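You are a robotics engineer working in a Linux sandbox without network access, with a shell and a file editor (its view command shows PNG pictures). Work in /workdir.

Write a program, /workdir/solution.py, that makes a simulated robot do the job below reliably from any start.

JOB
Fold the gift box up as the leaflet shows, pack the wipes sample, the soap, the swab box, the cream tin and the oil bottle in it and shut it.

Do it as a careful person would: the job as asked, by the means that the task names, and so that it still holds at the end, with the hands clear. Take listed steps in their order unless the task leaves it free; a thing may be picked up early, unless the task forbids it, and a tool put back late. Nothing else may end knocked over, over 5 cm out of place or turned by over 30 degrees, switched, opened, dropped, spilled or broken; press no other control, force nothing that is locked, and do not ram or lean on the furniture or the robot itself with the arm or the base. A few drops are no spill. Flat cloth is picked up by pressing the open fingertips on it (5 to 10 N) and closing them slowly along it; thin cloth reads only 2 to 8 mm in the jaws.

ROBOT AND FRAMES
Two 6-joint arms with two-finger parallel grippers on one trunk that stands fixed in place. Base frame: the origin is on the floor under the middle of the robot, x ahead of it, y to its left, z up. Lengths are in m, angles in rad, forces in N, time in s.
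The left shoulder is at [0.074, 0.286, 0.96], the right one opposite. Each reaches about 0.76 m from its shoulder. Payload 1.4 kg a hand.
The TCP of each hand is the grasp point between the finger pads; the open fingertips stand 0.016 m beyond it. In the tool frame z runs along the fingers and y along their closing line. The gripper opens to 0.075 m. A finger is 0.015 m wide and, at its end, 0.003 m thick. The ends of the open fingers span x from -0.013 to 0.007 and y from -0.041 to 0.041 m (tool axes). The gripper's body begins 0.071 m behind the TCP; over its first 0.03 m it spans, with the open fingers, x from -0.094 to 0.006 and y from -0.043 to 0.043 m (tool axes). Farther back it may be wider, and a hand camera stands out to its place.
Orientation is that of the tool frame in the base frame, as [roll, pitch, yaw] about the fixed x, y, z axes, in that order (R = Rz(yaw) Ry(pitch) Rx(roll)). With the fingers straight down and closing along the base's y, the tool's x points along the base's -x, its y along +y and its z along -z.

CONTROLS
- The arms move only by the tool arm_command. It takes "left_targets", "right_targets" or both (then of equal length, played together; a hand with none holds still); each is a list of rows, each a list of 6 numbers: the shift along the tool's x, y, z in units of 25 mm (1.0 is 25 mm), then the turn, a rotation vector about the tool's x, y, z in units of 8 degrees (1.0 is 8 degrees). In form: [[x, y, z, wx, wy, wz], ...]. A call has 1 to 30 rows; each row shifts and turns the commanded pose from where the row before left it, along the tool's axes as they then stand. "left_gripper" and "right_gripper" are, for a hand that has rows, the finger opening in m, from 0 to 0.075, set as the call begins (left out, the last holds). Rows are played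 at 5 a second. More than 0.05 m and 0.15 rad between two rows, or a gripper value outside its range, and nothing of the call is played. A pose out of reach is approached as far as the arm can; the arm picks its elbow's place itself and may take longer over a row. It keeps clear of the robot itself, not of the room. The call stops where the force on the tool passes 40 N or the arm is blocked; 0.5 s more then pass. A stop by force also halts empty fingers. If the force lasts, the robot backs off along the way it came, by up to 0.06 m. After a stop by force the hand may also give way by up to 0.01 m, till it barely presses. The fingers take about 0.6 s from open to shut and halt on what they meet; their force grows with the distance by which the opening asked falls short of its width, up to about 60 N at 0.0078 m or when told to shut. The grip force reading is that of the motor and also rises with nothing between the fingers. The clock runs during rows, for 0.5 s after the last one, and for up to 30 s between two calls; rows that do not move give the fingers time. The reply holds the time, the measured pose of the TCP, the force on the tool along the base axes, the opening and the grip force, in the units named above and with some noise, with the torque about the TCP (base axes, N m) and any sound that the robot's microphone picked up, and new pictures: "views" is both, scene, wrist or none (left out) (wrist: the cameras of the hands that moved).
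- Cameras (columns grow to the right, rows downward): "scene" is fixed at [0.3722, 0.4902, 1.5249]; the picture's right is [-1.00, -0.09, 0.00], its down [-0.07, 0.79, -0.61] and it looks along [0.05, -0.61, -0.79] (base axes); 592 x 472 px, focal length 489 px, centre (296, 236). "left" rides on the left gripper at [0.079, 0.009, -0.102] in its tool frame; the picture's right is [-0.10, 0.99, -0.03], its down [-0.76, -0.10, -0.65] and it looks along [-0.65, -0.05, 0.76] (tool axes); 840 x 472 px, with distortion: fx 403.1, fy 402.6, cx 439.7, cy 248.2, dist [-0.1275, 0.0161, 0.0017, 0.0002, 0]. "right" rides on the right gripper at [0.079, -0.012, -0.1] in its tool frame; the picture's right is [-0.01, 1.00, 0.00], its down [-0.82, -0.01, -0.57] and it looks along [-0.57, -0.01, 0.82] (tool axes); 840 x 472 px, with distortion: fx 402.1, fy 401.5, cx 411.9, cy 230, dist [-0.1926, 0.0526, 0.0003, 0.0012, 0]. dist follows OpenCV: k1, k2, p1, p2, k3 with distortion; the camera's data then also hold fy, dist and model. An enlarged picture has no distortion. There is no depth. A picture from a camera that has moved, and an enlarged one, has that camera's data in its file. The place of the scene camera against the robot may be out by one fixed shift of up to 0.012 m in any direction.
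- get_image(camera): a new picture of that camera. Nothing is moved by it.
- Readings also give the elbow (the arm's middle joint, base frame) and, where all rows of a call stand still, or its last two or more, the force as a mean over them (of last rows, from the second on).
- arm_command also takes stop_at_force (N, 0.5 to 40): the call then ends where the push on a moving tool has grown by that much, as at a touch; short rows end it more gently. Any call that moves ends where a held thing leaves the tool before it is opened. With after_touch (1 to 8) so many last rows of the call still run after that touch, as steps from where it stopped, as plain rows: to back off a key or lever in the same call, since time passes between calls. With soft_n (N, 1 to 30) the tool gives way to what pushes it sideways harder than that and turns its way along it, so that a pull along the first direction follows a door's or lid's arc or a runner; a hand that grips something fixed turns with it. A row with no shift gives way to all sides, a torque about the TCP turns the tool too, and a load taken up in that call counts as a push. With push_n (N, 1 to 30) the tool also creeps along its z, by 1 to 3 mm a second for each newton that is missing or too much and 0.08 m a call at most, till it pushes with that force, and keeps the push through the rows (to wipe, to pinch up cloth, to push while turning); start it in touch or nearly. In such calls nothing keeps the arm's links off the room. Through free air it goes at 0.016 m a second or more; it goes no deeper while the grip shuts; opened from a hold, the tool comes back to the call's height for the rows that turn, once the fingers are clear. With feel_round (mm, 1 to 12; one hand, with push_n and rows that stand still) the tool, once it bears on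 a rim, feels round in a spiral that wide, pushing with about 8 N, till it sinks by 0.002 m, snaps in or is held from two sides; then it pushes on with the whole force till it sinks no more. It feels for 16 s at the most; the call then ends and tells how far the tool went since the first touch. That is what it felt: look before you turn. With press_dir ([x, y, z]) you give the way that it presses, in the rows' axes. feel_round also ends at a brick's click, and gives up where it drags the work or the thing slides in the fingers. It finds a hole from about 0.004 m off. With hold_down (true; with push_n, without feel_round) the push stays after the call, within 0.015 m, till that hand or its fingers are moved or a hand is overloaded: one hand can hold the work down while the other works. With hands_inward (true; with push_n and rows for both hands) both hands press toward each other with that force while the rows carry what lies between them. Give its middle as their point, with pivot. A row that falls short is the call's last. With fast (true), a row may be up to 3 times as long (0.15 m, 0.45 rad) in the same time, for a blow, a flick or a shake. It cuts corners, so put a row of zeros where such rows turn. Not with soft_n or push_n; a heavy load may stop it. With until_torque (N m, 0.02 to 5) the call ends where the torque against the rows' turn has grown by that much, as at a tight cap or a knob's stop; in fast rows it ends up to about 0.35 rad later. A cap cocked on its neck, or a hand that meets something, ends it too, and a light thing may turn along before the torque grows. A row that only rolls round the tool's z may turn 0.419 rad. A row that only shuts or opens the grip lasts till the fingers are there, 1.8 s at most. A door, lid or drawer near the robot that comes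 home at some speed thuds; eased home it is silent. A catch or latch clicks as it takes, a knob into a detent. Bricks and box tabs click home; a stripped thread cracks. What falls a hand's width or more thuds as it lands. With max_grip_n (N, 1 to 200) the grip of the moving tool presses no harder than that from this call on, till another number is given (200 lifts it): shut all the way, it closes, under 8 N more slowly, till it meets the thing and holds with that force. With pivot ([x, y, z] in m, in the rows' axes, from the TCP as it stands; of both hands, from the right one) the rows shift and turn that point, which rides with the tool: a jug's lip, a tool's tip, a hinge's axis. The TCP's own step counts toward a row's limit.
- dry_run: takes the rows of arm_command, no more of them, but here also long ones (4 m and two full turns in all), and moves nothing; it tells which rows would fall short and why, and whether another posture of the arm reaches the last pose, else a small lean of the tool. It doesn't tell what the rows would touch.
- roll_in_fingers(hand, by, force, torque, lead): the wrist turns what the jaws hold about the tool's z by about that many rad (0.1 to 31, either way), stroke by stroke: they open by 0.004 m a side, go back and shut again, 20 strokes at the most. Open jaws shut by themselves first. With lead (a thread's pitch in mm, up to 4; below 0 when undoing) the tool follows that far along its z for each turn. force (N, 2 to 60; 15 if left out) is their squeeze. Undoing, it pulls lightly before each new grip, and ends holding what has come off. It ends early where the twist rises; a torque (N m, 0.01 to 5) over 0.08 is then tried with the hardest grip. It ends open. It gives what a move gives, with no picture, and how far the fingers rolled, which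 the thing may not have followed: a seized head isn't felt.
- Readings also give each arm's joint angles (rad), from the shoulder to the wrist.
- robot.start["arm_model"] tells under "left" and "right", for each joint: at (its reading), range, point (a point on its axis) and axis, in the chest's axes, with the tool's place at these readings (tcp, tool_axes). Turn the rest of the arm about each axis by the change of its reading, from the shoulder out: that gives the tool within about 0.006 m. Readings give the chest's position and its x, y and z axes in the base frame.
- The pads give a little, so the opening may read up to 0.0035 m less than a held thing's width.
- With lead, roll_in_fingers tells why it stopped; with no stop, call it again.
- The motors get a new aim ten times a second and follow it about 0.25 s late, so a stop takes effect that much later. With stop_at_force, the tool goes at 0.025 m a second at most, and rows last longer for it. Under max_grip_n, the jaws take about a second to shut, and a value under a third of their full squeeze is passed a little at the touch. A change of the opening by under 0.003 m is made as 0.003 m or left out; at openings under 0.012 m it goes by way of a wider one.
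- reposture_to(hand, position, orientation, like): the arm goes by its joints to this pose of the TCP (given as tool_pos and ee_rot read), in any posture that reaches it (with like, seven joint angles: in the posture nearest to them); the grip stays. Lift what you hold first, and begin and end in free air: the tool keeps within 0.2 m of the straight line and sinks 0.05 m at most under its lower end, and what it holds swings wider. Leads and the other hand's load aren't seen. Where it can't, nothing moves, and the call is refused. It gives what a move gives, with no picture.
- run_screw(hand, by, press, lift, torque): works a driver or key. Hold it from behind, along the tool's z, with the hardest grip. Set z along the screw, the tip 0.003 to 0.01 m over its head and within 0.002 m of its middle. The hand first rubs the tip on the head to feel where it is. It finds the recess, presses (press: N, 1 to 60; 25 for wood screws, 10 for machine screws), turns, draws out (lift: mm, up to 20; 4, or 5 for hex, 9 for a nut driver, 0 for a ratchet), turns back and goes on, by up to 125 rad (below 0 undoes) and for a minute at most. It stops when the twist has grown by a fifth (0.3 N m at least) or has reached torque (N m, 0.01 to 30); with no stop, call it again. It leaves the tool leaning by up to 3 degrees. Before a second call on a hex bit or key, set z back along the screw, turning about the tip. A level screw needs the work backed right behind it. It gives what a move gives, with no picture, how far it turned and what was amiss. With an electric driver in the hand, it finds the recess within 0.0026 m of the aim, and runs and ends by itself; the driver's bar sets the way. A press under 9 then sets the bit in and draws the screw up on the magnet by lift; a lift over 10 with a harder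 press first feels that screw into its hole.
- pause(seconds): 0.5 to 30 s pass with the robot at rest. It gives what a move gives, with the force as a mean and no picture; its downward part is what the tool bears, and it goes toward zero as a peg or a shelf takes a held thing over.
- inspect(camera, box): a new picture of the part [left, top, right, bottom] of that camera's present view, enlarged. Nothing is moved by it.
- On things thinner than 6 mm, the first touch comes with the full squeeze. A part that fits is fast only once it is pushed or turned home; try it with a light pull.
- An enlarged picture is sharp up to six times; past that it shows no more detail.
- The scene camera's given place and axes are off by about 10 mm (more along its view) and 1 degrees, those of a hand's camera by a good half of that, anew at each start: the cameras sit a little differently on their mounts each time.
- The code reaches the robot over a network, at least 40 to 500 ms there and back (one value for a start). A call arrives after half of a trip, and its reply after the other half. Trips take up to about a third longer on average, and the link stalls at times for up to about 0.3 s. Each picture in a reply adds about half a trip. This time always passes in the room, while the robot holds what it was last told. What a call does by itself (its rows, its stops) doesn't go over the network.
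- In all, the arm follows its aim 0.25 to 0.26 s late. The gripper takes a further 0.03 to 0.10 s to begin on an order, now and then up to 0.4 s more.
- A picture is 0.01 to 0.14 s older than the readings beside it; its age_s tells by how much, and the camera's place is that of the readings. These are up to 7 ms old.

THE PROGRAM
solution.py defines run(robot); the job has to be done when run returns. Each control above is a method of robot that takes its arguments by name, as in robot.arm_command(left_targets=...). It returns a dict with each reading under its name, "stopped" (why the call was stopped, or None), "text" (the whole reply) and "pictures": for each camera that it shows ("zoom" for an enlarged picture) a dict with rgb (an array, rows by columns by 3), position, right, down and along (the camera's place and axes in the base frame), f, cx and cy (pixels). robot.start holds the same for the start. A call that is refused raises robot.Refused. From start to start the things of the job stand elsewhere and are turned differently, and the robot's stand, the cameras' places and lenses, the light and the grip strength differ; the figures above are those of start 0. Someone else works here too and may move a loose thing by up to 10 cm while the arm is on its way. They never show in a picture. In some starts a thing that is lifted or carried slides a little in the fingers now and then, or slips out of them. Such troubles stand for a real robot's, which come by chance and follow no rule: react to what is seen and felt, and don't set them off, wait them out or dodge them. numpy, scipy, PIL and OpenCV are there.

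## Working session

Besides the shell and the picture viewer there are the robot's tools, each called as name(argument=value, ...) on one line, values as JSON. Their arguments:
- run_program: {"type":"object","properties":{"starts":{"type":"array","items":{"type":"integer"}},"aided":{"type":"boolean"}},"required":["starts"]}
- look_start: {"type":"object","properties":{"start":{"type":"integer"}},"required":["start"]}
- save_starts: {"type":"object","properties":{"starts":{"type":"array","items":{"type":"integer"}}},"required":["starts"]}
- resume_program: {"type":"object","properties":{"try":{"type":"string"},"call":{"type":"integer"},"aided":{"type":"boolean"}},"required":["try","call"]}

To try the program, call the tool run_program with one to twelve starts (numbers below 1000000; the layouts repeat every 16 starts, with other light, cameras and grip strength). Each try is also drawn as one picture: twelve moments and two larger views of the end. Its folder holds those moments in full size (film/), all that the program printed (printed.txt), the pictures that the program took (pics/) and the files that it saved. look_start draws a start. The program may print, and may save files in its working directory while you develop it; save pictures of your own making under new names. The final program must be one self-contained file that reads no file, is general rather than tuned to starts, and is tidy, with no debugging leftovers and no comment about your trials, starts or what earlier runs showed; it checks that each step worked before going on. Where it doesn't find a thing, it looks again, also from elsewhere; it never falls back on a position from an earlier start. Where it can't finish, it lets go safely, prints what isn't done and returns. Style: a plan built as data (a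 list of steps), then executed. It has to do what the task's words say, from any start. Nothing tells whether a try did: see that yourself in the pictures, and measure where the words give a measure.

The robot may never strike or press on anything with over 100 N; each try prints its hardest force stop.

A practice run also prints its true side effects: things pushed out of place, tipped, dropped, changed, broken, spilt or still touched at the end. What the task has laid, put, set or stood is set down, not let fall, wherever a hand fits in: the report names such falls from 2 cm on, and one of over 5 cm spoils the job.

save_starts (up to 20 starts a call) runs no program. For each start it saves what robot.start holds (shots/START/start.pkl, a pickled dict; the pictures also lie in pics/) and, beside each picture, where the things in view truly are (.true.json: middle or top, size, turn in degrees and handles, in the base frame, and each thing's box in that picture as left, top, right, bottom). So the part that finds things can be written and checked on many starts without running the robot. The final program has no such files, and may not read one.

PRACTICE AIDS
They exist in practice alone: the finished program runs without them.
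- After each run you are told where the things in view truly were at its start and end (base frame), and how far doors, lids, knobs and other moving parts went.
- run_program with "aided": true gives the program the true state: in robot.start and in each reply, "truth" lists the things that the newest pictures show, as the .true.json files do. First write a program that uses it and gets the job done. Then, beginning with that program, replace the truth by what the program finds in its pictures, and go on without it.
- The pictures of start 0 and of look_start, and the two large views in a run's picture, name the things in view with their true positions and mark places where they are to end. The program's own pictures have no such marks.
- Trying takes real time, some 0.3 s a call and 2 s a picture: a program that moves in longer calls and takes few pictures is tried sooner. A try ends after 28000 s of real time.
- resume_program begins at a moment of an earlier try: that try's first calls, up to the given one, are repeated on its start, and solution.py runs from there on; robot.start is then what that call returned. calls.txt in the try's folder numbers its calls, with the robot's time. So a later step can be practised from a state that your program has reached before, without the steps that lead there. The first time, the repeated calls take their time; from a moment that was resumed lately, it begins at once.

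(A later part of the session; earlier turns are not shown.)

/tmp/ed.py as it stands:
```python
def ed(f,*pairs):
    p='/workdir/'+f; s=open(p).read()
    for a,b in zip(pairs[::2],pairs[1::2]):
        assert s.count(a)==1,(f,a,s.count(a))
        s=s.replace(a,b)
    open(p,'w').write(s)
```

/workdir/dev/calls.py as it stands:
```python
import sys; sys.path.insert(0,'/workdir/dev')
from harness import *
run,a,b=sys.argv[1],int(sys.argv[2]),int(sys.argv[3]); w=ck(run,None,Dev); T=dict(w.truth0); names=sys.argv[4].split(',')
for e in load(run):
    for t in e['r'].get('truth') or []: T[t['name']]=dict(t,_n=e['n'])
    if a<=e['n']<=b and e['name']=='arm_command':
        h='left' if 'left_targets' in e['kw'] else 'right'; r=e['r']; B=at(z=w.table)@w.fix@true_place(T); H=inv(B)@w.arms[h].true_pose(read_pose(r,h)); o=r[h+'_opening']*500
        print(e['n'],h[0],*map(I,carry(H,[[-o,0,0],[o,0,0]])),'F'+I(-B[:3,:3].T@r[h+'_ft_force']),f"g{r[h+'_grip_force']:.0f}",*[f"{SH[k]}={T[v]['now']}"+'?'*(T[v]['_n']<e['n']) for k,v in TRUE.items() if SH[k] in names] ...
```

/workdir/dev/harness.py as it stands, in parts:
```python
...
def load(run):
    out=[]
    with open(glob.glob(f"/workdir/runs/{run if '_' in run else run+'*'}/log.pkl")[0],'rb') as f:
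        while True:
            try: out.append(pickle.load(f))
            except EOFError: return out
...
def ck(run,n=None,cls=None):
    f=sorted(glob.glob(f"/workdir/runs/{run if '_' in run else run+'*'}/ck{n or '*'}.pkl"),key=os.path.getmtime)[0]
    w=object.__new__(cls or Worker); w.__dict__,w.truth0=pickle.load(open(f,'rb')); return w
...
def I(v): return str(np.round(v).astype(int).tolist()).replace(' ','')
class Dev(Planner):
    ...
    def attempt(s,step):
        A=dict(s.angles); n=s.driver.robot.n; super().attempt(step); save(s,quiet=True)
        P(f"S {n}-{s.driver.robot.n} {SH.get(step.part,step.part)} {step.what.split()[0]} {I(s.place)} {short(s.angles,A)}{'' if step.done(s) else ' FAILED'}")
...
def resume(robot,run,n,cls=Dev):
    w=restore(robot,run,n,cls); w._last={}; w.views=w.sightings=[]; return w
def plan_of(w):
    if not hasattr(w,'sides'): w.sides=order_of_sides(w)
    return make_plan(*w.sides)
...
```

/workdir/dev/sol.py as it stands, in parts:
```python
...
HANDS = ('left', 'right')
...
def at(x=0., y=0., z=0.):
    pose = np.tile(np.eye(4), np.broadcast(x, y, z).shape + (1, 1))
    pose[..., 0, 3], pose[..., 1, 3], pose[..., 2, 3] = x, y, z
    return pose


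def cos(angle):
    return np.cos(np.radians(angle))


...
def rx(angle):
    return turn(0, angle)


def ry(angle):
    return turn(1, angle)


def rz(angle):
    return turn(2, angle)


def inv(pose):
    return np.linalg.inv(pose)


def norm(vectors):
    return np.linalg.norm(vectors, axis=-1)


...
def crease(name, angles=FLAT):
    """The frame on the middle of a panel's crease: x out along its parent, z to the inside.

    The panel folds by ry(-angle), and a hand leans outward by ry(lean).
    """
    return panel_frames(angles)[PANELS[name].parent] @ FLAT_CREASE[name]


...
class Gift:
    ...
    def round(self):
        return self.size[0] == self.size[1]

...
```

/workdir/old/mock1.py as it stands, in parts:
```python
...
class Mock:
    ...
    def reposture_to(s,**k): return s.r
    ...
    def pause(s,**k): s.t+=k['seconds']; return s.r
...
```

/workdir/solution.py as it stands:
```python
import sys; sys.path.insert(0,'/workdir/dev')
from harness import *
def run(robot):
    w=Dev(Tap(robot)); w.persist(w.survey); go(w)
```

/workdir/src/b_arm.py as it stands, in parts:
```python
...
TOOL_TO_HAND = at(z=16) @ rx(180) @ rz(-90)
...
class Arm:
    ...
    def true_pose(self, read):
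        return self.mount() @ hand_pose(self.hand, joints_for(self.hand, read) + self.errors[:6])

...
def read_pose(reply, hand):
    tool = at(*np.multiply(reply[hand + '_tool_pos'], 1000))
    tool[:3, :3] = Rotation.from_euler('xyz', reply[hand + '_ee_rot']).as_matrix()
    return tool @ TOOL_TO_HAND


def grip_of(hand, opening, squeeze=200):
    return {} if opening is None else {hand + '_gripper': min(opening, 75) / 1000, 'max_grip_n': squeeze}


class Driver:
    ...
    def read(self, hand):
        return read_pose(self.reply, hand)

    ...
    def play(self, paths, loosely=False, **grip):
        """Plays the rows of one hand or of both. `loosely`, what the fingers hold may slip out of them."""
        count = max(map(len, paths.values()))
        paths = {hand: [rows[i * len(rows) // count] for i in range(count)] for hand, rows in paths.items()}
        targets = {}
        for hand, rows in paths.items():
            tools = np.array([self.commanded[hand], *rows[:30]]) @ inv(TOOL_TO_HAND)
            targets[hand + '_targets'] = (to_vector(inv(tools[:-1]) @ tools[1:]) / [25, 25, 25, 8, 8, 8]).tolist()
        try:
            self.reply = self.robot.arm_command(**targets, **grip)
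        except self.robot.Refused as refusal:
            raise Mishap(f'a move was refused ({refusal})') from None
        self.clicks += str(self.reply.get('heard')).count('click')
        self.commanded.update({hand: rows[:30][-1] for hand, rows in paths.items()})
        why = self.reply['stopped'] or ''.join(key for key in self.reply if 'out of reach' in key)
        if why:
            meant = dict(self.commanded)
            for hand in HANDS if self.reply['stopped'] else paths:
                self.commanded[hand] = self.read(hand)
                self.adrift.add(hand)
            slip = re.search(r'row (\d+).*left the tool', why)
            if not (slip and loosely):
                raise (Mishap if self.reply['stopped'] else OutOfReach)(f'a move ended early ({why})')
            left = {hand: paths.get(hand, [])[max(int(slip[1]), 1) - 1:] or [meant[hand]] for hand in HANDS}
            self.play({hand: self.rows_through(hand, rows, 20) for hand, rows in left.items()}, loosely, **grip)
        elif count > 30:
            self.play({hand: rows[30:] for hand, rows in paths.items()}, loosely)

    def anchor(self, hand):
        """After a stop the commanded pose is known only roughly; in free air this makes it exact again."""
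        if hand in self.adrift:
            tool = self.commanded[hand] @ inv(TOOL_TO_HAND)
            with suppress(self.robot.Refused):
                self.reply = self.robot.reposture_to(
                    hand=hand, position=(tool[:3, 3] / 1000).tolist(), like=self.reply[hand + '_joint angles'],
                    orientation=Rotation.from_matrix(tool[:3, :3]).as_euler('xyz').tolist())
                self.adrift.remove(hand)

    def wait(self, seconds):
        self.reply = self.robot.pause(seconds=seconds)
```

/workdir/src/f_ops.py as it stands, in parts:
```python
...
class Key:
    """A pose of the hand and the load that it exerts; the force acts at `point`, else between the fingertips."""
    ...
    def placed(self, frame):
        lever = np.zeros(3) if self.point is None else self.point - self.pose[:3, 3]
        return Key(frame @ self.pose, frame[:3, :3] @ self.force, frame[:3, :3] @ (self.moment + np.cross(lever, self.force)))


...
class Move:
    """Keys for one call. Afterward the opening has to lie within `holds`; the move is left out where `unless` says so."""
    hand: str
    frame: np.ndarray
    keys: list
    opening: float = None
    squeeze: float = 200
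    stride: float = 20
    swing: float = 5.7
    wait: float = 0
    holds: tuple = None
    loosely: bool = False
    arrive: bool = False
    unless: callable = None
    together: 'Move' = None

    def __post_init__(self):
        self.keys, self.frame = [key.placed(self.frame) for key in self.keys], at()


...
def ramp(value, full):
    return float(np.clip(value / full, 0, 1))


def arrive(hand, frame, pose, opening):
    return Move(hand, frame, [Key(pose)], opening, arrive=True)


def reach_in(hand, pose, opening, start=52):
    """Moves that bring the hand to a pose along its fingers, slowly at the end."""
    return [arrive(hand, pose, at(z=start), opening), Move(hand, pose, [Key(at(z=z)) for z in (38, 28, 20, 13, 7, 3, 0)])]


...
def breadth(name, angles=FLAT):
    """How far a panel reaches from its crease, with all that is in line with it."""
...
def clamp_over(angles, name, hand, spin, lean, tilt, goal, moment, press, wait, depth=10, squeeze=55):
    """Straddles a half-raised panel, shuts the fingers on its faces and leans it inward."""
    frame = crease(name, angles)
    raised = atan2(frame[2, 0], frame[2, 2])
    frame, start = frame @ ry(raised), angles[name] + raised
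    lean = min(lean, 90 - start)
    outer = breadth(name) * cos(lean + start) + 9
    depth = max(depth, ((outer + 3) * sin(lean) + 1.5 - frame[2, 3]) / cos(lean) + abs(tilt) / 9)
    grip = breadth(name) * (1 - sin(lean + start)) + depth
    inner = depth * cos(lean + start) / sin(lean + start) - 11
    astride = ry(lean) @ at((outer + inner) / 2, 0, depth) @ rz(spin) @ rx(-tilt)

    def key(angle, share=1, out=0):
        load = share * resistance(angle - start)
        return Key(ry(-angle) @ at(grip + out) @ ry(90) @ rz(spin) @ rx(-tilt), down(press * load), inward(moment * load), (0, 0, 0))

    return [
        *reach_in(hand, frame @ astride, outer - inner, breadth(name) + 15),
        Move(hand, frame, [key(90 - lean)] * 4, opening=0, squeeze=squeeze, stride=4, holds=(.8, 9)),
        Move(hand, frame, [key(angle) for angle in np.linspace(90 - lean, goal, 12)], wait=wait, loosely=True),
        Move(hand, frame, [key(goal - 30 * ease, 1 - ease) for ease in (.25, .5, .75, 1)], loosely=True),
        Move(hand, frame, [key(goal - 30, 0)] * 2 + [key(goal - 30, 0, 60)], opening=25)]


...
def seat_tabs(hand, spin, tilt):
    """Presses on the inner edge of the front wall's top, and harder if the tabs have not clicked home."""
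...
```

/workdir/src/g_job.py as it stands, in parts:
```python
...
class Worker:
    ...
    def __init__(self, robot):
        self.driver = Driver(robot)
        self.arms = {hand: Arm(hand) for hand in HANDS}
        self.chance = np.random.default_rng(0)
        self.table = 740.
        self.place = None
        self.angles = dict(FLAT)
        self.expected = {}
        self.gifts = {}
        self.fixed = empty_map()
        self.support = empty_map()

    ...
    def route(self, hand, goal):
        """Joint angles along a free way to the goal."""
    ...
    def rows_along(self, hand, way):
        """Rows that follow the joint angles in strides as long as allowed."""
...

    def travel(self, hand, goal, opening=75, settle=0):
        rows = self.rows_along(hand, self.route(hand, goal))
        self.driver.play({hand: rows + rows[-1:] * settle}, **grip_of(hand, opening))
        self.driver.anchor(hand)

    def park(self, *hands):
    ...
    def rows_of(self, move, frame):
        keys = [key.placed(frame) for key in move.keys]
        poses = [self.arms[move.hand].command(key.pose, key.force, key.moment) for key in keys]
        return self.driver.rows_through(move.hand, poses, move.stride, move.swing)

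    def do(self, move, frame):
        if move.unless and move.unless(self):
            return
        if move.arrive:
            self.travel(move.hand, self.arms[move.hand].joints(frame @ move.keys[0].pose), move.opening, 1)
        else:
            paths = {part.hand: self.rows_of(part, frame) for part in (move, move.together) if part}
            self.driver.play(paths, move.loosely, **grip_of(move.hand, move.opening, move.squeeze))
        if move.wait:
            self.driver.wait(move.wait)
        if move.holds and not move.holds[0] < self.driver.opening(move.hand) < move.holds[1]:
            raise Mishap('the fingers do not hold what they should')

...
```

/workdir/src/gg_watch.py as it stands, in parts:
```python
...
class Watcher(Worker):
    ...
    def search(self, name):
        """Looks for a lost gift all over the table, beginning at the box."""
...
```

```bash
cd /workdir && python dev/calls.py 075_start24 380 389 fw,wt,iw,lfe; python dev/calls.py 075_start25 402 411 fw,wt,iw,lfe; grep -n "limit at" runs/075*/out.txt | cut -c1-40,75-150; grep -B4 "limit at 109" runs/075_start24/out.txt | cut -c1-150; cat src/h_plan.py
```

```text
380 r [-2,-66,8] [-2,-54,8] F[0,0,5] g5 fw=89.6 wt=69.9 iw=106.5 lfe=89.9 [405,115,-1] 1
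381 r [-2,-65,10] [-2,-57,10] F[-1,0,0] g35 fw=90.0 wt=70.0 iw=110.1 lfe=89.6 [405,115,-1] 1
382 r [-6,-70,1] [-6,-62,1] F[-1,-1,-24] g35 fw=90.2 wt=71.9 iw=108.4 lfe=89.7 [405,115,-1] 0
384 r [-1,-67,8] [-1,-58,8] F[2,1,0] g36 fw=90.0 wt=72.6 iw=107.6 lfe=89.6 [405,115,-1] 0
385 r [-4,-69,56] [-4,-52,56] F[1,2,0] g0 fw=89.7 wt=69.9 iw=107.9 lfe=89.6 [405,115,-1] 0
386 r [0,-52,78] [0,-52,78] F[0,-1,-1] g45 fw=89.7 wt=69.9 iw=107.7 lfe=89.6 [405,115,-1] 0
388 r [-5,-44,41] [-5,-44,41] F[1,2,-25] g44 fw=60.7 wt=49.9 iw=72.3 lfe=93.7 [405,115,-1] 0
402 r [-2,-69,15] [-2,-56,15] F[-1,-1,0] g0 fw=89.8 wt=69.7 iw=108.4 lfe=89.6 [364,131,-10] 0
403 r [-2,-66,16] [-2,-57,16] F[-1,-1,0] g38 fw=89.9 wt=70.5 iw=109.6 lfe=89.6 [364,131,-10] 0
404 r [-5,-72,8] [-5,-64,8] F[0,-4,-26] g39 fw=89.9 wt=71.4 iw=108.8 lfe=89.6 [364,131,-10] 0
406 r [-2,-66,15] [-2,-58,15] F[1,1,0] g38 fw=89.8 wt=72.6 iw=107.6 lfe=89.6 [364,131,-10] 0
407 r [-5,-77,56] [-5,-60,55] F[0,0,0] g0 fw=89.6 wt=73.7 iw=105.0 lfe=89.6 [364,131,-10] 0
408 r [-4,-63,73] [-4,-63,73] F[1,1,0] g45 fw=89.6 wt=74.7 iw=104.1 lfe=89.6 [364,131,-10] 0
410 r [-7,-55,41] [-7,-55,41] F[1,0,-26] g45 fw=90.6 wt=89.0 iw=90.1 lfe=90.6 [364,131,-10] 0
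runs/075_start19/out.txt:231:T   troubleow 2 (left hand): the force on the tool passed its limit at 40 N (the readin
runs/075_start21/out.txt:217:T   troubleow 10 (right hand): the force on the tool passed its limit at 76 N (the read
runs/075_start24/out.txt:278:T   troubleow 6 (right hand): the force on the tool passed its limit at 109 N (the read
runs/075_start24/out.txt:290:T   troubleow 8 (right hand): the force on the tool passed its limit at 42 N (the readi
runs/075_start24/out.txt:306:T   troubleow 5 (right hand): the force on the tool passed its limit at 50 N (the readi
runs/075_start24/out.txt:331:T   troubleow 8 (right hand): the force on the tool passed its limit at 40 N (the readi
runs/075_start24/out.txt:342:T   troubleow 9 (right hand): the force on the tool passed its limit at 101 N (the read
  467 4 r d[0,1,11] 1deg F[2,7,-10] o45.6 g0 fw=92 wt=29 iw=66 lfe=110 rs=82 rfe=109
  468 5 r d[1,3,21] 1deg F[3,3,-26] o45.2 g0 lfe=99 rfe=105
  470 6 r d[-2,-13,11] 3deg F[2,5,-27] o45.1 g0 fw=72 wt=34 iw=70 lfe=90 rs=81 rfe=90
  471 7 r d[-6,-32,-22] 8deg F[1,0,0] o45.6 g0 fw=38 wt=39 iw=78 ls=81 lfe=83 rfe=83 [373,137,748,0,0]
T   trouble: a move ended early (stopped in row 6 (right hand): the force on the tool passed its limit at 109 N (the readings are from after the stop)
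# ---------------------------------------------------------------- finding a way

@dataclass
class Ways:
    """The ways to do a knack: moves from `work` and, if there are any, one of the `holds` by the other hand.

    The knack moves the panel `moved` with all that hangs on it. The panels in `rests` need the table under them;
    the others that hang on `lifts` need room above.
    """
    work: list
    holds: list = ()
    moved: str = None
    rests: tuple = ()
    lifts: str = None
    turns: str = 'whh'

    def woven(self, work, hold):
        """The moves of both hands in one list; the first `turns` go to the work, the hold or both."""
        work, hold = iter(work), iter(hold)
        first = [replace(next(work), together=next(hold)) if who == 'b' else next(work if who == 'w' else hold) for who in self.turns]
        return [*first, *work, *hold]


def variants(knack, *choices):
    """The knack with each mix of the choices; the last choice changes most slowly."""
    return [knack(*choice[::-1]) for choice in product(*choices[::-1])]


def sampled(moves):
    """Keys that stand for the moves, and the hand's hull at each."""
    keys, hulls, opening = [], [], 75
    for move in filter(lambda move: not move.unless, moves):
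        opening = np.mean(move.holds) if move.holds else opening if move.opening is None else move.opening
        for key in move.keys:
            hull = carry(key.pose, hand_points(opening))
            if not keys or key is move.keys[-1] and np.any(key.force) or norm(hull - hulls[-1]).max() > (
                    12 if key is move.keys[-1] else 50):
                keys.append(key)
                hulls.append(hull)
    return keys, np.array(hulls)


def hull_of(moves):
    return sampled(moves)[1].reshape(-1, 3)


HAND_BLOCKS = np.array([[[0, -44, 150], [43, 50, 63]], [[0, 55, 124], [18, 46, 17]], [[0, -32, 74], [30, 38, 13]]])


def clears_box(moves, points):
    """Whether the body of the hand stays off the table and off these points of the box."""
    keys, hulls = sampled(moves)
    local = carry(inv(np.array([key.pose for key in keys])), points)
    touched = (np.abs(local[:, :, None] - HAND_BLOCKS[:, 0]) < HAND_BLOCKS[:, 1] + 5).all(-1).any()
    return not touched and hulls[:, hand_points(0)[:, 2] > 60, 2].min() > 8


def clears_walls(moves):
    """Whether the fingers stay within the walls of the box."""
    points = hull_of(moves)
    return (np.abs(points[points[:, 2] < 54, :2] - [0, 3]) < [116, 61]).all()


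def cheapest_ways(usable, turning, toll):
    """Costs of sliding the box from the first place of a grid to each, and the node before each on the way.

    `usable` tells for each grip at which places it works, and `turning` whether it can turn the box;
    the nodes of an added last layer are the box let go.
    """
    nodes = np.arange(usable.size + toll.size).reshape(-1, *toll.shape)
    gripped, free = nodes[:-1][usable], np.broadcast_to(nodes[-1], usable.shape)[usable]
    links = [(free, gripped, np.where(turning, 300., 500.)[gripped // toll.size]), (gripped, free, np.ones(len(free)))]
    for step in product((-1, 0, 1), repeat=3):
        both = usable & np.roll(usable, step, (1, 2, 3)) & (turning | (step[2] == 0))[:, None, None, None]
        links.append((np.roll(nodes[:-1], step, (1, 2, 3))[both], nodes[:-1][both],
                      np.broadcast_to(toll, both.shape)[both] + 20 * norm(step)))
    starts, ends, costs = (np.concatenate(column) for column in zip(*links))
    graph = csr_matrix((costs, (starts, ends)), (nodes.size, nodes.size))
    totals, before = dijkstra(graph, indices=usable.size, return_predecessors=True)
    return totals[usable.size:], before


class Planner(Watcher):
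    """Picks the way to do a knack, and first shifts the box or the gifts where there is no room for any."""

    def __init__(self, robot):
        super().__init__(robot)
        self.pinned, self.least_leeway = set(), 0

    def fixed_relief(self):
        return Relief(self.table, np.maximum(self.fixed, self.gift_heights(self.pinned & self.gifts.keys())))

    def margins(self, moves, frames, relief):
        """For the moves made in each of the frames: the leeway, roughly in degrees, and the arm's balls."""
        hand, (keys, hulls) = moves[0].hand, sampled(moves)
        joints = self.arms[hand].joints(frames[:, None] @ np.array([key.pose for key in keys]))
        pressed = np.reshape([key.pose[:3, 3] for key in keys if key.force[2] < -5], (-1, 3))
        footing = self.support[cells_of(carry(frames, pressed))].min(1, initial=999)
        margin, balls = np.minimum(joint_room(joints).min(1), footing / 3) - 3, np.zeros(joints.shape[:2] + (len(BALL_RADII), 3))
        live = margin > 0
        if live.any():
            turns = np.swapaxes(frames[live, :3, :3], 1, 2)
            aims = strained(hand, joints[live], [key.force for key in keys] @ turns, [key.moment for key in keys] @ turns)
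            balls[live] = arm_balls(hand, joints[live])
            margin[live] = np.min([
                margin[live], joint_room(aims).min(1), trunk_room(balls[live]).min(1) / 2 - 5,
                trunk_room(arm_balls(hand, aims)).min(1) / 2 - 5,
                relief.gap(carry(frames[live], hulls.reshape(-1, 3))).min(1) / 2 - 2,
                relief.gap(balls[live][:, :, OF_FOREARM]).min((1, 2)) / 2 - 25], 0)
        return margin, balls

    def best_ways(self, ways, frames, relief):
        """For each frame, the greatest leeway, and the first moves that have it or have enough."""
        still = box_points(self.angles, [name for name in PANELS if not hangs_on(name, ways.moved)])
        holds = [(hold, *self.margins(hold, frames, relief)) for hold in ways.holds if clears_box(hold, still)]
        found = [(np.full(len(frames), -1.), None)]
        for moves in filter(lambda moves: clears_box(moves, still), ways.work):
            margin, balls = self.margins(moves, frames, relief)
            if not ways.holds:
                found.append((margin, moves))
            for hold, its_margin, its_balls in holds:
                both = np.minimum(margin, its_margin)
                live = both > 0
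                if hold[0].hand != moves[0].hand and live.any():
                    for key in range(its_balls.shape[1]):
                        both[live] = np.minimum(both[live], arms_apart(balls[live], its_balls[live, key:key + 1]).min(1))
                        live = both > 0
                    found.append((both, ways.woven(moves, hold)))
        margins = np.array([margin for margin, _ in found])
        feet = [(0, 0), PANELS[ways.moved or 'floor'].hinge, *(corner * .7 for name in ways.rests for corner in PANELS[name].outline)]
        footing = self.support[cells_of(carry(frames, np.pad(feet, ((0, 0), (0, 1)))))].min(1)
        lifted = [name for name in PANELS if hangs_on(name, ways.lifts) and not any(hangs_on(name, rest) for rest in ways.rests)]
        headroom = carry(frames, box_points(self.angles, lifted))[..., 0].min(1) - 190 if lifted else footing
        return np.min([margins.max(0), footing / 2, headroom / 2], 0), [found[i][1] for i in np.minimum(margins, 7).argmax(0)]

    def drag_needed(self, ways):
        """How far the flat blank would have to be dragged for one of the ways."""
        spots = grid_round(self.place, 240, 30).reshape(-1, 2)
        leeway, _ = self.best_ways(ways, self.on_table(np.c_[spots, np.full(len(spots), self.place[2])]), self.fixed_relief())
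        return norm(spots - self.place[:2])[leeway > 2].min(initial=600)

    def grips(self):
        """Knacks that take hold of the box and slide it along a way."""
        walls = [name for name in ('left side', 'right side') if self.angles[name] > 52]
        if min(self.angles['front wall'] - 15, self.angles['inner wall']) > 65:
            walls.append('front wall')
        grips = [partial(slide_box, self.angles, *choice) for choice in product(walls, HANDS, SPINS, (0, -20, 20))]
        spots = () if len(walls) > 2 else (-30, 50, 150) if self.angles['front wall'] < 10 else (50, 150)
        return grips + [partial(drag_blank, *choice) for choice in product(HANDS, spots, ALL_SPINS)]

    def slide_for(self, leeway, relief):
        """Moves that slide the box to or toward a place where there is leeway, and its poses on the way."""
        steps = [np.fft.fftfreq(count, 1 / count) * step for count, step in ((27, 20), (41, 20), (36, 10))]
        places = self.place + np.stack(np.meshgrid(*steps, indexing='ij'), -1)
        free = (np.abs(places[..., :2] - [370, 140]) < [170, 310]).all(-1) | (norm(places - self.place) < 30)
        frames, points = self.on_table(places), box_points(self.angles)
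        few, to_gifts = points[::4], distance_to(self.gift_heights(self.loose_gifts()) > 0)

        def room_at(some):
            placed, footing = carry(some, few), self.support[cells_of(carry(some, [points.mean(0), [0, 0, 0]]))]
            return np.min([relief.gap(placed).min(1) - 15, np.where(placed[..., 2] > 792, placed[..., 0] - 195, 99).min(1), footing.min(1) - 50], 0)

        room, toll = in_batches(room_at, frames[free]), np.zeros(free.shape)
        toll[free] = 120 * in_batches(lambda some: to_gifts[cells_of(carry(some, few))].min(1) < 15, frames[free]) - 5 * np.minimum(room, 0)
        free[free] = room >= min(0, room[0] - 3)
        grips = [grip for grip in self.grips() if clears_box(grip([at()]), points)]
        usable = np.zeros((len(grips), *free.shape), bool)
        for i, grip in enumerate(grips):
            usable[i][free] = in_batches(lambda some: self.margins(grip([at()]), some, relief)[0], frames[free]) > 2
        costs, before = cheapest_ways(usable, np.array([grip.func is slide_box for grip in grips]), toll)
        frames, order = frames.reshape(-1, 4, 4), np.argsort(costs)[1:np.isfinite(costs).sum()]
        node, best = None, np.inf
        for first in range(0, len(order), 250):
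            some = order[first:first + 250]
            if costs[some[0]] > best:
                break
            margin = leeway(frames[some])
            rating = np.where(margin > 1.5, costs[some] + 50 * np.maximum(7 - margin, 0), np.inf)
            if rating.min() < best:
                node, best = usable.size + some[rating.argmin()], rating.min()
        if node is None:
            raise NoRoom('there is no room for it')
        path = [node]
        while before[path[0]] != usable.size:
            path.insert(0, before[path[0]])
        leg = np.array(path[:np.argmax(np.array(path) >= usable.size)])
        way = frames[leg % free.size]
        return grips[leg[0] // free.size](list(inv(self.box) @ way)), way

    def grasps(self, name, relief=None):
        """The hand, spin, tilt and step of each way to take a gift, the best first."""
        gift, relief, frame = GIFTS[name], relief or self.relief(but=name), self.on_table(self.gifts[name])
        grasps = product(HANDS, range(0, 360, 30 if gift.round else 180), range(-44, 45, 11), [0] if gift.round else (0, -15, 15))
        rated = [(self.margins(take(gift, *grasp), frame[None], relief)[0][0], grasp) for grasp in grasps]
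        return [grasp for margin, grasp in sorted(rated, key=lambda way: np.abs(way[1][2:]).sum() / 4 - min(way[0], 8)) if margin > 0]

    def gifts_near(self, points):
        return [name for name in self.loose_gifts()
                if name not in self.pinned and GIFTS[name].gap(carry(inv(self.on_table(self.gifts[name])), points)).min() < 9]

    def carry_gift(self, name, grasp, moves, frame, place):
        """Takes a gift after a last look at it, and sets it down at its new place by these moves."""
        gift, hand, former = GIFTS[name], grasp[0], self.gifts[name]
        self.perform(take(gift, *grasp)[:1], self.on_table(former))
        self.confirm(name, hand)
        source, turned = self.gifts[name], wrap(2 * (self.gifts[name][2] - former[2])) / 2 * (not gift.round)
        if norm(source[:2] - former[:2]) > 15 or abs(turned) > 20:
            raise Mishap(f'the {name} has been moved')
        source[2] = former[2] + turned
        try:
            self.perform(take(gift, *grasp)[1:], self.on_table(source))
            self.perform(moves, frame)
        except Mishap:
            if abs(self.driver.opening(hand) - gift.size[1] + 3) < 7:
                self.perform(put(gift, *grasp), self.on_table(source))
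            raise
        self.gifts[name] = place

    def put_aside(self, name, keep_off, outward=1):
        """Moves a gift away from these points; one that cannot be moved counts as fixed for the rest of the step."""
        gift, relief = GIFTS[name], self.relief(but=name)
        places = self.chance.uniform([200, -600, -180], [620, 600, 180], (12000, 3))
        places = places[((self.support > 45) & (distance_to(marked(keep_off)) > 60) & (distance_to(self.fixed > 0) > 50))[cells_of(places)]]
        frames = self.on_table(places)
        clear = relief.gap(carry(frames, np.r_[along_edges(gift.outline, 20, 1)[0], [[0, 0, 0]]])).min(1)
        merit = outward * norm(places[:, :2] - [370, 120]) - .5 * norm(places[:, :2] - self.gifts[name][:2]) + 4 * np.minimum(clear, 30)
        for grasp in self.grasps(name):
            good = (self.margins(put(gift, *grasp[:3]), frames, relief)[0] > 5) & (clear > 12)
            if good.any():
                place = places[good][merit[good].argmax()]
                return self.carry_gift(name, grasp, put(gift, *grasp[:3]), self.on_table(place), place)
        self.pinned.add(name)

    def make_room(self, moves, way):
        """Puts aside the gifts that these moves or the box on its way would meet, and tells whether there were any."""
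        swept = np.r_[carry(self.box, hull_of(moves)), carry(way, box_points(self.angles)).reshape(-1, 3)]
        near = self.gifts_near(swept)
        for name in sorted(near, key=lambda name: -len(self.grasps(name))):
            self.put_aside(name, swept[swept[:, 2] < self.table + 60])
        return bool(near)

    def shift_box(self, leeway, relief):
        moves, way = self.slide_for(leeway, relief)
        pinned = len(self.pinned)
        self.make_room(moves, way)
        if len(self.pinned) == pinned:
            self.work_on_box(moves)
            self.move_box(place_of(way[-1]))

    def prepare(self, make_ways):
        """The moves of a way that works, once all has been shifted for it."""
        for _ in range(15):
            ways, relief = make_ways(self.angles), self.fixed_relief()
            (margin,), (moves,) = self.best_ways(ways, self.box[None], relief)
            if margin <= self.least_leeway:
                self.shift_box(lambda frames: self.best_ways(ways, frames, relief)[0] - self.least_leeway, relief)
            elif not self.make_room(moves, self.box):
                return moves
            self.look()
        raise Mishap('the box does not come to a good place')

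    def uncover(self, name):
        """The ways to take a gift, once the box or the other gifts no longer keep the hands from it."""
        for _ in range(4):
            grasps, relief = self.grasps(name), self.fixed_relief()
            if grasps:
                return grasps
            for grasp in self.grasps(name, relief)[:1]:
                hull = carry(self.on_table(self.gifts[name]), hull_of(take(GIFTS[name], *grasp)))
                near = set(self.gifts_near(hull)) - {name}
                for other in near:
                    self.put_aside(other, hull)
                if not near:
                    gaps = distance_to(marked(hull))
                    self.shift_box(lambda frames: gaps[cells_of(carry(frames, box_points(self.angles)))].min(1) / 2 - 12, relief)
                    self.look()
        raise Mishap(f'the {name} cannot be got at')

    def work_on_box(self, moves, leaves=()):
        """Makes the moves, unless a look on arrival shows that the box has been moved."""
        self.make_way(moves, self.box)
        self.do(moves[0], self.box)
        self.confirm_box(moves[0].hand)
        try:
            for move in moves[1:]:
                self.do(move, self.box)
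        finally:
            self.expected = dict(leaves)

    def pack(self, name):
        x, y, yaw = GIFTS[name].slot
        slot = at(x, y, 2 * HALF_BOARD) @ rz(yaw)
        pairs = []

        def ways(_):
            firsts = {(grasp[0], grasp[2]): grasp for grasp in reversed(self.uncover(name))}
            pairs[:] = [(grasp, put(GIFTS[name], hand, spin, tilt, frame=slot)) for (hand, tilt), grasp in firsts.items() for spin in SPINS]
            return Ways([moves for _, moves in pairs if clears_walls(moves)])

        if name not in self.gifts:
            self.search(name)
        if self.in_box(name):
            return
        try:
            moves = self.prepare(ways)
        except NoRoom:
            self.put_aside(name, carry(self.box, box_points(self.angles)), outward=-1)
            moves = self.prepare(ways)
        self.carry_gift(name, next(grasp for grasp, its in pairs if its is moves), moves, self.box, place_of(self.box @ slot))

    def attempt(self, step):
        self.pinned, self.driver.clicks = set(), 0
        try:
            step.do(self)
            self.least_leeway = 0
        except Mishap as mishap:
            print(f'  trouble: {mishap}')
            self.least_leeway = 4 * isinstance(mishap, OutOfReach)
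            self.let_go()
        self.persist(self.look)
```

```bash
cd /workdir && cat > /tmp/a.py <<'E'
import sys; sys.path.insert(0,'/workdir/dev')
from harness import *
for run in ('075_start25','075_start28'):
    L=load(run)
    for a,e in zip(L,L[1:]):
        if e['name']=='reposture_to':
            h=e['kw']['hand']; print(run,e['n'],h,round(e['r']['clock']-a['r']['clock'],1),I(1000*(np.array(a['r'].get(h+'_tool_pos',0))-e['kw']['position'])),I(1000*(np.array(e['r'][h+'_tool_pos'])-e['kw']['position'])))
E
python /tmp/a.py; grep -n "driver.wait\|adrift\|anchor\|\.travel(" src/*.py | cut -c1-170; cat src/gg_watch.py
```

```text
075_start25 409 right 0.8 [-5,-5,-2] [-1,-2,-3]
075_start25 415 left 0.8 [2,-2,-4] [0,0,0]
075_start28 78 left 0.9 [1,0,-2] [-1,0,-3]
075_start28 80 right 0.9 [0,0,-2] [0,-1,-3]
075_start28 160 left 0.9 [1,1,-4] [0,0,-2]
075_start28 162 right 0.9 [-1,-2,4] [-1,-1,3]
075_start28 390 right 0.9 [-1,-1,-2] [0,-1,-1]
src/b_arm.py:128:        self.adrift = set()
src/b_arm.py:169:                self.adrift.add(hand)
src/b_arm.py:178:    def anchor(self, hand):
src/b_arm.py:180:        if hand in self.adrift:
src/b_arm.py:186:                self.adrift.remove(hand)
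src/g_job.py:99:        self.driver.anchor(hand)
src/g_job.py:104:                self.travel(hand, PARKED[hand])
src/g_job.py:115:            self.travel(move.hand, self.arms[move.hand].joints(frame @ move.keys[0].pose), move.opening, 1)
src/g_job.py:120:            self.driver.wait(move.wait)
src/gg_watch.py:49:        self.travel(hand, joints[best], settle=2)
src/gg_watch.py:90:            self.travel(hand, chosen.pop(np.abs(np.array(chosen) - self.driver.joints(hand)).max(1).argmin()), settle=2)
# ---------------------------------------------------------------- looking

class Watcher(Worker):
    """Finds out where things are."""

    def __init__(self, robot):
        super().__init__(robot)
        self.lenses = {hand: View(robot.start['pictures'][hand], hand, self.driver.read(hand)) for hand in HANDS}
        self.views, self.sightings = [], []

    def picture(self, hand):
        reply = self.driver.robot.get_image(camera=hand)
        read = read_pose(reply, hand) if hand + '_tool_pos' in reply else self.driver.read(hand)
        other_arm = arm_balls(OTHER[hand], self.driver.joints(OTHER[hand]))
        return self.corrected(View(reply['pictures'][hand], hand, read, self.driver.opening(hand), other_arm))

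    def corrected(self, view):
        view.pose = self.arms[view.hand].true_camera(view.read, view.given)
        return view

    def lookouts(self, hand, middle, heights, count):
        """Poses round a spot that the hand is free to take, and the joint angles for them."""
        low, high = [-400, -400, heights[0], -180, 0, -180], [400, 400, heights[1], 180, 50, 180]
        x, y, z, way, lean, roll = self.chance.uniform(low, high, (count, 6)).T
        poses = at(middle[0] + x, middle[1] + y, self.table + z) @ rz(way) @ ry(lean) @ rz(roll)
        joints = self.arms[hand].joints(poses)
        free = joint_room(joints) > 4
        room = partial(self.room_for, hand, other_joints=self.driver.joints(OTHER[hand]), relief=self.relief())
        free[free] = in_batches(room, joints[free]) > 30
        return poses[free], joints[free]

    def take_watch(self, hand, points, eyes=()):
        """Moves a hand to where its camera sees the points well, from another side than the eyes; gives the camera's place."""
        middle, lens = points.mean(0), self.lenses[hand]
        poses, joints = self.lookouts(hand, middle, (130, 330), 16000)
        if not len(poses):
            raise Mishap('there is no place to look from')
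        cameras = (poses @ inv(lens.read) @ lens.given)[:, :3, 3]
        rays = (cameras - middle) / norm(cameras - middle)[:, None]
        merit = (2 * in_sight(lens, poses, points).mean(1) - norm(cameras - middle) / 600 + np.minimum(rays[:, 2], .88)
                 - np.abs(joints - self.driver.joints(hand)).max(1) / 700)
        for eye in eyes:
            merit -= rays @ (eye - middle) / norm(eye - middle)
        if len(eyes) % 2:
            merit -= 2 * shadowed(eyes[-1], points, arm_balls(hand, joints)).mean(1)
        other_arm = arm_balls(OTHER[hand], self.driver.joints(OTHER[hand]))
        best = max(np.argsort(-merit)[:60], key=lambda i: merit[i] - 2 * np.mean(
            behind_trunk(cameras[i], points) | shadowed(cameras[i], points, other_arm) & len(eyes) % 2))
        self.travel(hand, joints[best], settle=2)
        return cameras[best]

    def look_round(self, hand, middle):
        """A view of the table round this spot."""
        self.take_watch(hand, np.c_[grid_round(np.array(middle), 150, 60).reshape(-1, 2), np.full(36, self.table)])
        return self.picture(hand)

    def spot_blank(self):
        """Finds the blank by the scene camera or else by looking round, and makes sure of it by a hand camera."""
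        self.place, self.fixed = None, np.where(MAP_XY[..., 0] < 480, 150, TALLEST).astype(np.float32)
        self.park()
        views = [View(reply['pictures']['scene']) for reply in (self.driver.robot.start, self.driver.robot.get_image(camera='scene'))]
        for hand, y in product(HANDS, (None, 250, None, 100, 400)):
            guess, _ = find_blank(views, self.table)
            self.park(OTHER[hand])
            view = self.look_round(hand, (370, y) if y else carry(self.on_table(guess), [[0, 50, 0]])[0, :2])
            views.append(view)
            for veer, place in product((0, -20, 20, -40, 40), (guess, find_blank([view], self.table)[0])):
                found = camera_on_blank(view, inv(self.on_table(place) @ at(y=50) @ rz(veer) @ at(y=-50)) @ view.pose, 90)
                if found:
                    self.place = place_of(view.pose @ inv(found[0]))
                    return
        raise Mishap('the flat box is not to be seen')

    def blank_cells(self):
        return stamp(empty_map(), carry(self.box, np.pad(BLANK, ((0, 0), (0, 1)))), 1)

    def sight_blank(self, hand, count, heights, share):
        """Takes pictures of the blank from postures that differ as much as they can."""
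        self.park(OTHER[hand])
        poses, joints = self.lookouts(hand, carry(self.box, [[0, 50, 0]])[0], heights, 50000)
        shown = in_sight(self.lenses[hand], poses, carry(self.box, along_edges(BLANK, 30, 4)[0])).mean(1)
        merit = np.minimum(shown, share) - norm(poses[:, :2, 3] - self.place[:2]) / 3000
        joints = joints[np.argsort(-merit)[:max(20, len(poses) // 9)]]
        taken = [joints_for(hand, view.read) for view, _, _ in self.sightings if view.hand == hand]
        chosen = []
        for _ in range(min(count, len(joints))):
            apart = norm((joints[:, None] - np.array(taken + chosen or [joints.mean(0)])) * [1, 1, 1, 1.5, 2, .7]).min(1)
            chosen.append(joints[apart.argmax() if taken or chosen else apart.argmin()])
        while chosen:
            self.travel(hand, chosen.pop(np.abs(np.array(chosen) - self.driver.joints(hand)).max(1).argmin()), settle=2)
            self.note_blank(self.picture(hand))

    def note_blank(self, view):
        self.views.append(view)
        found = camera_on_blank(view, inv(self.box) @ view.pose)
        if found:
            self.sightings.append((view, *found))
            self.place, self.table = calibrate(self.arms, self.sightings, self.place, self.table)

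    def tinted(self, view):
        """The view with its tints, freed of the camera's cast by the colour of the table."""
        points = np.c_[MAP_XY[self.support > 15], np.full((self.support > 15).sum(), self.table)][::7]
        image = tints(view)
        bare = sample(image, view.project(points))[~self.hidden(view, points)]
        return view, image - np.nan_to_num(np.nanmedian(np.r_[bare, [TABLE_TINT]], 0)) + TABLE_TINT

    def map_table(self):
        self.support, _ = map_room(list(map(self.corrected, self.views)), self.table, self.blank_cells(), [])
        images = list(map(self.tinted, self.views))
        self.gifts, self.fixed = {}, empty_map()
        for name in sorted(GIFTS, key=lambda name: GIFTS[name].tint is None):
            others = [] if GIFTS[name].tint else list(self.gifts.values())
            self.seek(name, images, *((np.mean(others, 0), 330) if others else (self.place, 700)))
        self.support, self.fixed = map_room(self.views, self.table, self.blank_cells(), list(map(self.gift_points, self.gifts)))

    def survey(self):
        """Finds the blank, the gifts and all else on the table, and gauges the arms and cameras by the blank."""
        self.spot_blank()
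        self.fixed[self.blank_cells() > 0] = 0
        self.views, self.sightings = [], []
        for hand, outward in zip(HANDS, (1, -1)):
            self.sight_blank(hand, 5, (120, 300), .65)
            for x, y in ((330, 260), (480, 330), (370, 420)):
                self.views.append(self.look_round(hand, (x, carry(self.box, [[0, 50, 0]])[0, 1] + outward * y)))
        if min(sum(view.hand == hand for view, _, _ in self.sightings) for hand in HANDS) < 2:
            raise Mishap('the flat box has not been seen well enough')
        self.map_table()
        for hand in reversed(HANDS):
            self.sight_blank(hand, 5, (45, 130), .45)
        self.map_table()

    def hidden(self, view, points):
        return behind_robot(view, points) | behind_panels(view.pose[:3, 3], points, placed_panels(self.box, self.angles))

    def seek(self, name, images, middle, reach, least=.3):
        """Notes the place of a gift if the images show it near this spot, and tells whether they do."""
        taken = np.maximum(self.fixed, self.gift_heights(self.gifts.keys() - {name})) > 0
        spot = partial(spot_gift, GIFTS[name], images, self.table, hidden=self.hidden, taken=shrunk(taken, 5) | (self.support < -30))
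        rough, _ = spot(grid_round(middle, reach, CELL), range(0, 360, 20))
        place, match = spot(grid_round(rough, 66, 1.5), range(-180, 180, 3))
        if match > least:
            self.gifts[name] = place
        return match > least

    def confirm(self, name, hand):
        """Checks by the camera of the hand above a gift that it lies there."""
        if not self.seek(name, [self.tinted(self.picture(hand))], self.gifts[name], 130):
            del self.gifts[name]
            raise Mishap(f'the {name} is not where it should be')

    def search(self, name):
        """Looks for a lost gift all over the table, beginning at the box."""
        spots = sorted(product((300, 480), range(-350, 500, 200)), key=lambda spot: norm(spot - self.place[:2]))
        for middle in [self.place[:2]] * 2 + spots:
            hand = 'left' if middle[1] > 0 else 'right'
            self.park(OTHER[hand])
            if self.seek(name, [self.tinted(self.look_round(hand, middle))], np.array(middle), 250, .4):
                return
        raise Mishap(f'the {name} is not to be found')

    def box_fit(self, views, place, scatter=35):
        likely = [np.r_[place, [angles[name] for name in FLAT]] for angles in ({**self.angles, **self.expected}, self.angles)]
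        return BoxFit(views, self.table, likely, self.chance, scatter)

    def track(self, views):
        """Notes where the views show the box. Gives its angles, how well it agrees with the views, and whether that is beyond doubt."""
        found = self.box_fit(views, self.place).best()
        if found[0] < .45:
            found = max(found, self.box_fit(views, self.box_fit(views, self.place, 100).roughly()).best(), key=lambda fit: fit[0])
        agreement, state, sure = found
        if agreement > 0:
            self.move_box(state[:3])
        return dict(zip(FLAT, state[3:])), agreement, sure

    def confirm_box(self, hand):
        """Checks by the camera of the hand above the box that it lies there, and corrects its place for that hand."""
        fit = self.box_fit([self.picture(hand)], self.place)
        fit.spreads[:3] = 4, 4, .7
        states = np.array([fit.polished(state)[0] for state in (fit.slid(fit.likely[0]), fit.likely[0])])
        state = states[fit.rating(states).argmax()]
        if norm((state[:3] - self.place) * [1, 1, 2]) > 14:
            raise Mishap('the box has been moved')
        if fit.agreement(state) > .5:
            self.move_box(state[:3])

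    def look(self):
        """Finds anew where the box lies, how it is folded and where the gifts near it are."""
        angles = {**self.angles, **self.expected}
        points = np.r_[self.chance.choice(box_points(angles), 35), self.chance.choice(box_points(angles, self.expected or PANELS), 25)]
        views, eyes = [], []
        for turn in range(4):
            for hand in sorted(HANDS, key=lambda hand: self.driver.read(hand)[2, 3]):
                eyes.append(self.take_watch(hand, carry(self.box, points), eyes))
            views = views[-2:] + [self.picture(hand) for hand in HANDS]
            angles, agreement, sure = self.track(views)
            if agreement > .45 and (sure or turn):
                break
        if agreement < .1:
            raise Lost('the box does not lie on the table as it should')
        self.angles, self.expected = angles, {}
        images = list(map(self.tinted, views))
        for name in self.loose_gifts():
            former = self.gifts[name]
            if self.seek(name, images, former, 150, .42) and norm((self.gifts[name] - former)[:2]) < 15:
                self.gifts[name] = former
```

```bash
cd /workdir && cat dev/ed.py && cat > /tmp/e.py <<'E'
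import sys; sys.path.insert(0,'/workdir/dev')
from ed import ed
ed('src/b_arm.py',
"        self.adrift = set()\n","",
'''        why = self.reply['stopped'] or ''.join(key for key in self.reply if 'out of reach' in key)
        if why:
            meant = dict(self.commanded)
            for hand in HANDS if self.reply['stopped'] else paths:
                self.commanded[hand] = self.read(hand)
                self.adrift.add(hand)
            slip = re.search(r'row (\\d+).*left the tool', why)
            if not (slip and loosely):
                raise (Mishap if self.reply['stopped'] else OutOfReach)(f'a move ended early ({why})')
''','''        stop = self.reply['stopped'] or 'an arm has gone slack' * any(map(self.slack, HANDS))
        why = stop or ''.join(key for key in self.reply if 'out of reach' in key)
        if why:
            meant = dict(self.commanded)
            for hand in HANDS if stop else paths:
                self.commanded[hand] = self.read(hand)
                self.anchor(hand)
            slip = re.search(r'row (\\d+).*left the tool', why)
            if not (slip and loosely):
                raise (Mishap if stop else OutOfReach)(f'a move ended early ({why})')
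''',
'''        """After a stop the commanded pose is known only roughly; in free air this makes it exact again."""
        if hand in self.adrift:
            tool = self.commanded[hand] @ inv(TOOL_TO_HAND)
            with suppress(self.robot.Refused):
                self.reply = self.robot.reposture_to(
                    hand=hand, position=(tool[:3, 3] / 1000).tolist(), like=self.reply[hand + '_joint angles'],
                    orientation=Rotation.from_matrix(tool[:3, :3]).as_euler('xyz').tolist())
                self.adrift.remove(hand)

    def wait(self, seconds):
        self.reply = self.robot.pause(seconds=seconds)
''','''        """Sends the commanded pose in full: rows are only steps from it, and any stop shifts it by an untold amount."""
        tool = self.commanded[hand] @ inv(TOOL_TO_HAND)
        with suppress(self.robot.Refused):
            self.reply = {**self.reply, **self.robot.reposture_to(
                hand=hand, position=(tool[:3, 3] / 1000).tolist(), like=self.reply[hand + '_joint angles'],
                orientation=Rotation.from_matrix(tool[:3, :3]).as_euler('xyz').tolist())}

    def slack(self, hand):
        """Whether the hand is farther from its commanded pose than its load explains, as after a stop between calls."""
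        return norm((self.commanded[hand] - self.read(hand))[:3, 3]) > 50 + 9 * norm(np.array(self.reply[hand + '_ft_force']))
''')
ed('src/g_job.py',
'''    def travel(self, hand, goal, opening=75, settle=0):
        rows = self.rows_along(hand, self.route(hand, goal))
        self.driver.play({hand: rows + rows[-1:] * settle}, **grip_of(hand, opening))
        self.driver.anchor(hand)
''','''    def travel(self, hand, goal, opening=75):
        self.driver.play({hand: self.rows_along(hand, self.route(hand, goal))}, **grip_of(hand, opening))
        self.driver.anchor(hand)
        self.trims[hand] = np.zeros(3)
''',
"        self.chance = np","        self.trims = {hand: np.zeros(3) for hand in HANDS}\n        self.chance = np",
'''        keys = [key.placed(frame) for key in move.keys]
''','''        keys = [key.placed(at(*self.trims[move.hand]) @ frame) for key in move.keys]
''',
'''    def do(self, move, frame):
''','''    def tips(self, hand):
        return self.arms[hand].true_pose(self.driver.read(hand))[:3, 3]

    def close_in(self, move, frame):
        """Trims the commands till the hand, in free air, truly stands at the last key."""
        for _ in range(4):
            miss = (frame @ move.keys[-1].pose)[:3, 3] - self.tips(move.hand)
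            if norm(miss) > 1.5:
                self.trims[move.hand] = np.clip(self.trims[move.hand] + .8 * miss, -12, 12)
                self.driver.play({move.hand: self.rows_of(replace(move, keys=move.keys[-1:] * 3), frame)})

    def do(self, move, frame):
''',
"move.opening, 1)","move.opening)",
'''            self.driver.wait(move.wait)
''','''            self.driver.play({move.hand: [self.driver.commanded[move.hand]] * round(5 * move.wait)}, move.loosely)
        if move.exactly:
            self.close_in(move, frame)
''')
ed('src/gg_watch.py',"joints[best], settle=2)","joints[best])",".argmin()), settle=2)",".argmin()))")
ed('src/f_ops.py',"    loosely: bool = False\n","    loosely: bool = False\n    exactly: bool = False\n",
'''def reach_in(hand, pose, opening, start=52):''','''def reach_in(hand, pose, opening, start=52, exactly=False):''',
'''    return [arrive(hand, pose, at(z=start), opening), Move(hand, pose, [Key(at(z=z)) for z in (38, 28, 20, 13, 7, 3, 0)])]''',
'''    keys = [Key(at(z=z)) for z in (38, 28, 20, 13, 7, 3, 0) + (0, 0, 0) * exactly]
    return [arrive(hand, pose, at(z=start), opening), Move(hand, pose, keys, exactly=exactly)]''',
'''breadth(name) + 15),
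        Move(hand, frame, [key(90 - lean)] * 4, opening=0''','''breadth(name) + 15, exactly=name == 'wall top'),
        Move(hand, frame, [key(90 - lean, 0)] * 4 + [key(90 - lean)], opening=0''')
E
python /tmp/e.py && dev/build && cat > dev/tuck.py <<'E'
import sys; sys.path.insert(0,'/workdir/dev')
from harness import *
def tuck_front(angles, hand, spin, last_spin, tilt):
    def key(inside, height, opening=10, lean=0, push=0, press=0):
        tip = (-inside, 0, height)
        return Key(at(*tip) @ ry(lean) @ at(opening / 2) @ rz(spin) @ rx(-tilt), (-push, 0, -press), point=tip)

    move = partial(Move, hand, crease('front wall'), stride=8, loosely=True)
    raising = [key(31 - out, 73 - out / 5, 46, 46, 3.5 * ramp(45 - out, 40)) for out in (65, 55, 45, 35, 25, 15, 7, 0)]
    low, high = key(8, 4), key(8, 24)

    def sunk(job):
        return job.tips(hand)[2] < job.table + 27

    return [
        arrive(hand, crease('front wall'), key(-70, 90, 46, 46).pose, 46),
        move([key(-55, 58, 46, 46)] * 3, stride=20, exactly=True),
        move(raising),
        move([key(37, 65, 46, 37, 3, 1.5)], swing=4),
        move([key(41, 55, 46, 27, 2, 3.5)], swing=4),
        move([key(42, 45, 46, 20, 1, 6)], stride=4),
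        move([key(41, 37, 46, 17, 0, 9)], stride=4),
        move([key(38, 29, 46, 15, -1, 10)], stride=4),
        *(move([key(38, 29, 46, 15, -2, press)], stride=3, wait=1, unless=sunk) for press in (13, 16, 19)),
        move([key(32, 21, 37, 12, 0, 8)] * 4, 36, 50),
        move([key(25, 15, 28, 8, 0, 6)] * 4, 27, 50),
        move([key(19, 12, 21, 5, 0, 4)] * 4, 18, 50, holds=(7, 29)),
        move([key(26, 12, 28, 4, 0, 4)] * 2 + [key(26, 4, 28, 2, 0, 5)] * 3, 28),
        move([key(16, 4, 18, 1, 0, 2)] * 2 + [low] * 4, 0, wait=1.5, holds=(6, 12)),
        move([low] * 2 + [high] * 2, 13),
        move([high] * 3, 7),
        move([key(8, 24, press=12), key(8, 14, press=25)], wait=2),
        move([key(8, 14, press=12), key(8, 14)], stride=20),
        move([key(8, 14)] * 2 + [key(8, 62)], 18, stride=20),
        *seat_tabs(hand, last_spin, tilt * cos(spin))]
CK={16:304,19:307,21:345,22:337,24:346,25:380,28:338,29:328}
def run(robot):
    sol.tuck_front=tuck_front
    s=next(s for s in CK if abs(ck(f'075_start{s}',CK[s],Dev).driver.reply['clock']-robot.start['clock'])<6 and norm(ck(f'075_start{s}',CK[s],Dev).driver.read('left')[:3,3]-read_pose(robot.start,'left')[:3,3])<9)
    w=resume(robot,f'075_start{s}',CK[s]); w.trims={h:np.zeros(3) for h in HANDS}
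    w.attempt(plan_of(w)[15])
E
cp dev/tuck.py solution.py; python - <<'E'
import sys; sys.path.insert(0,'/workdir/dev')
from harness import *
for e in load('075_start19'):
    if e['n']==307: print(e['name'],list(e['r']))
E
```

```text
def ed(f,*pairs):
    p='/workdir/'+f; s=open(p).read()
    for a,b in zip(pairs[::2],pairs[1::2]):
        assert s.count(a)==1,(f,a,s.count(a))
        s=s.replace(a,b)
    open(p,'w').write(s)
get_image ['stopped', 'text', 'taken', 'truth', 'pictures']
```

```bash
cd /workdir && cat >> dev/harness.py <<'E'
def resume_any(robot,cks):
    """cks: {run: n}; picks the one whose box is where robot.start shows it"""
    r=robot.start; T={t['name']:t for t in r['truth']}
    def off(run):
        U=ck(run,cks[run],Dev).truth0
        return norm(np.subtract(U['gift box']['centre'],T['gift box']['centre']))
    run=min(cks,key=off); w=resume(robot,run,cks[run]); w.__dict__.setdefault('trims',{h:np.zeros(3) for h in HANDS}); return w
E
python - <<'E'
s=open('/workdir/dev/tuck.py').read()
i=s.index('    s=next'); j=s.index('    w.attempt')
s=s[:i]+"    w=resume_any(robot,{f'075_start{s}':n for s,n in CK.items()})\n"+s[j:]
open('/workdir/dev/tuck.py','w').write(s)
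E
cp dev/tuck.py solution.py
```

```text
(no output)
```

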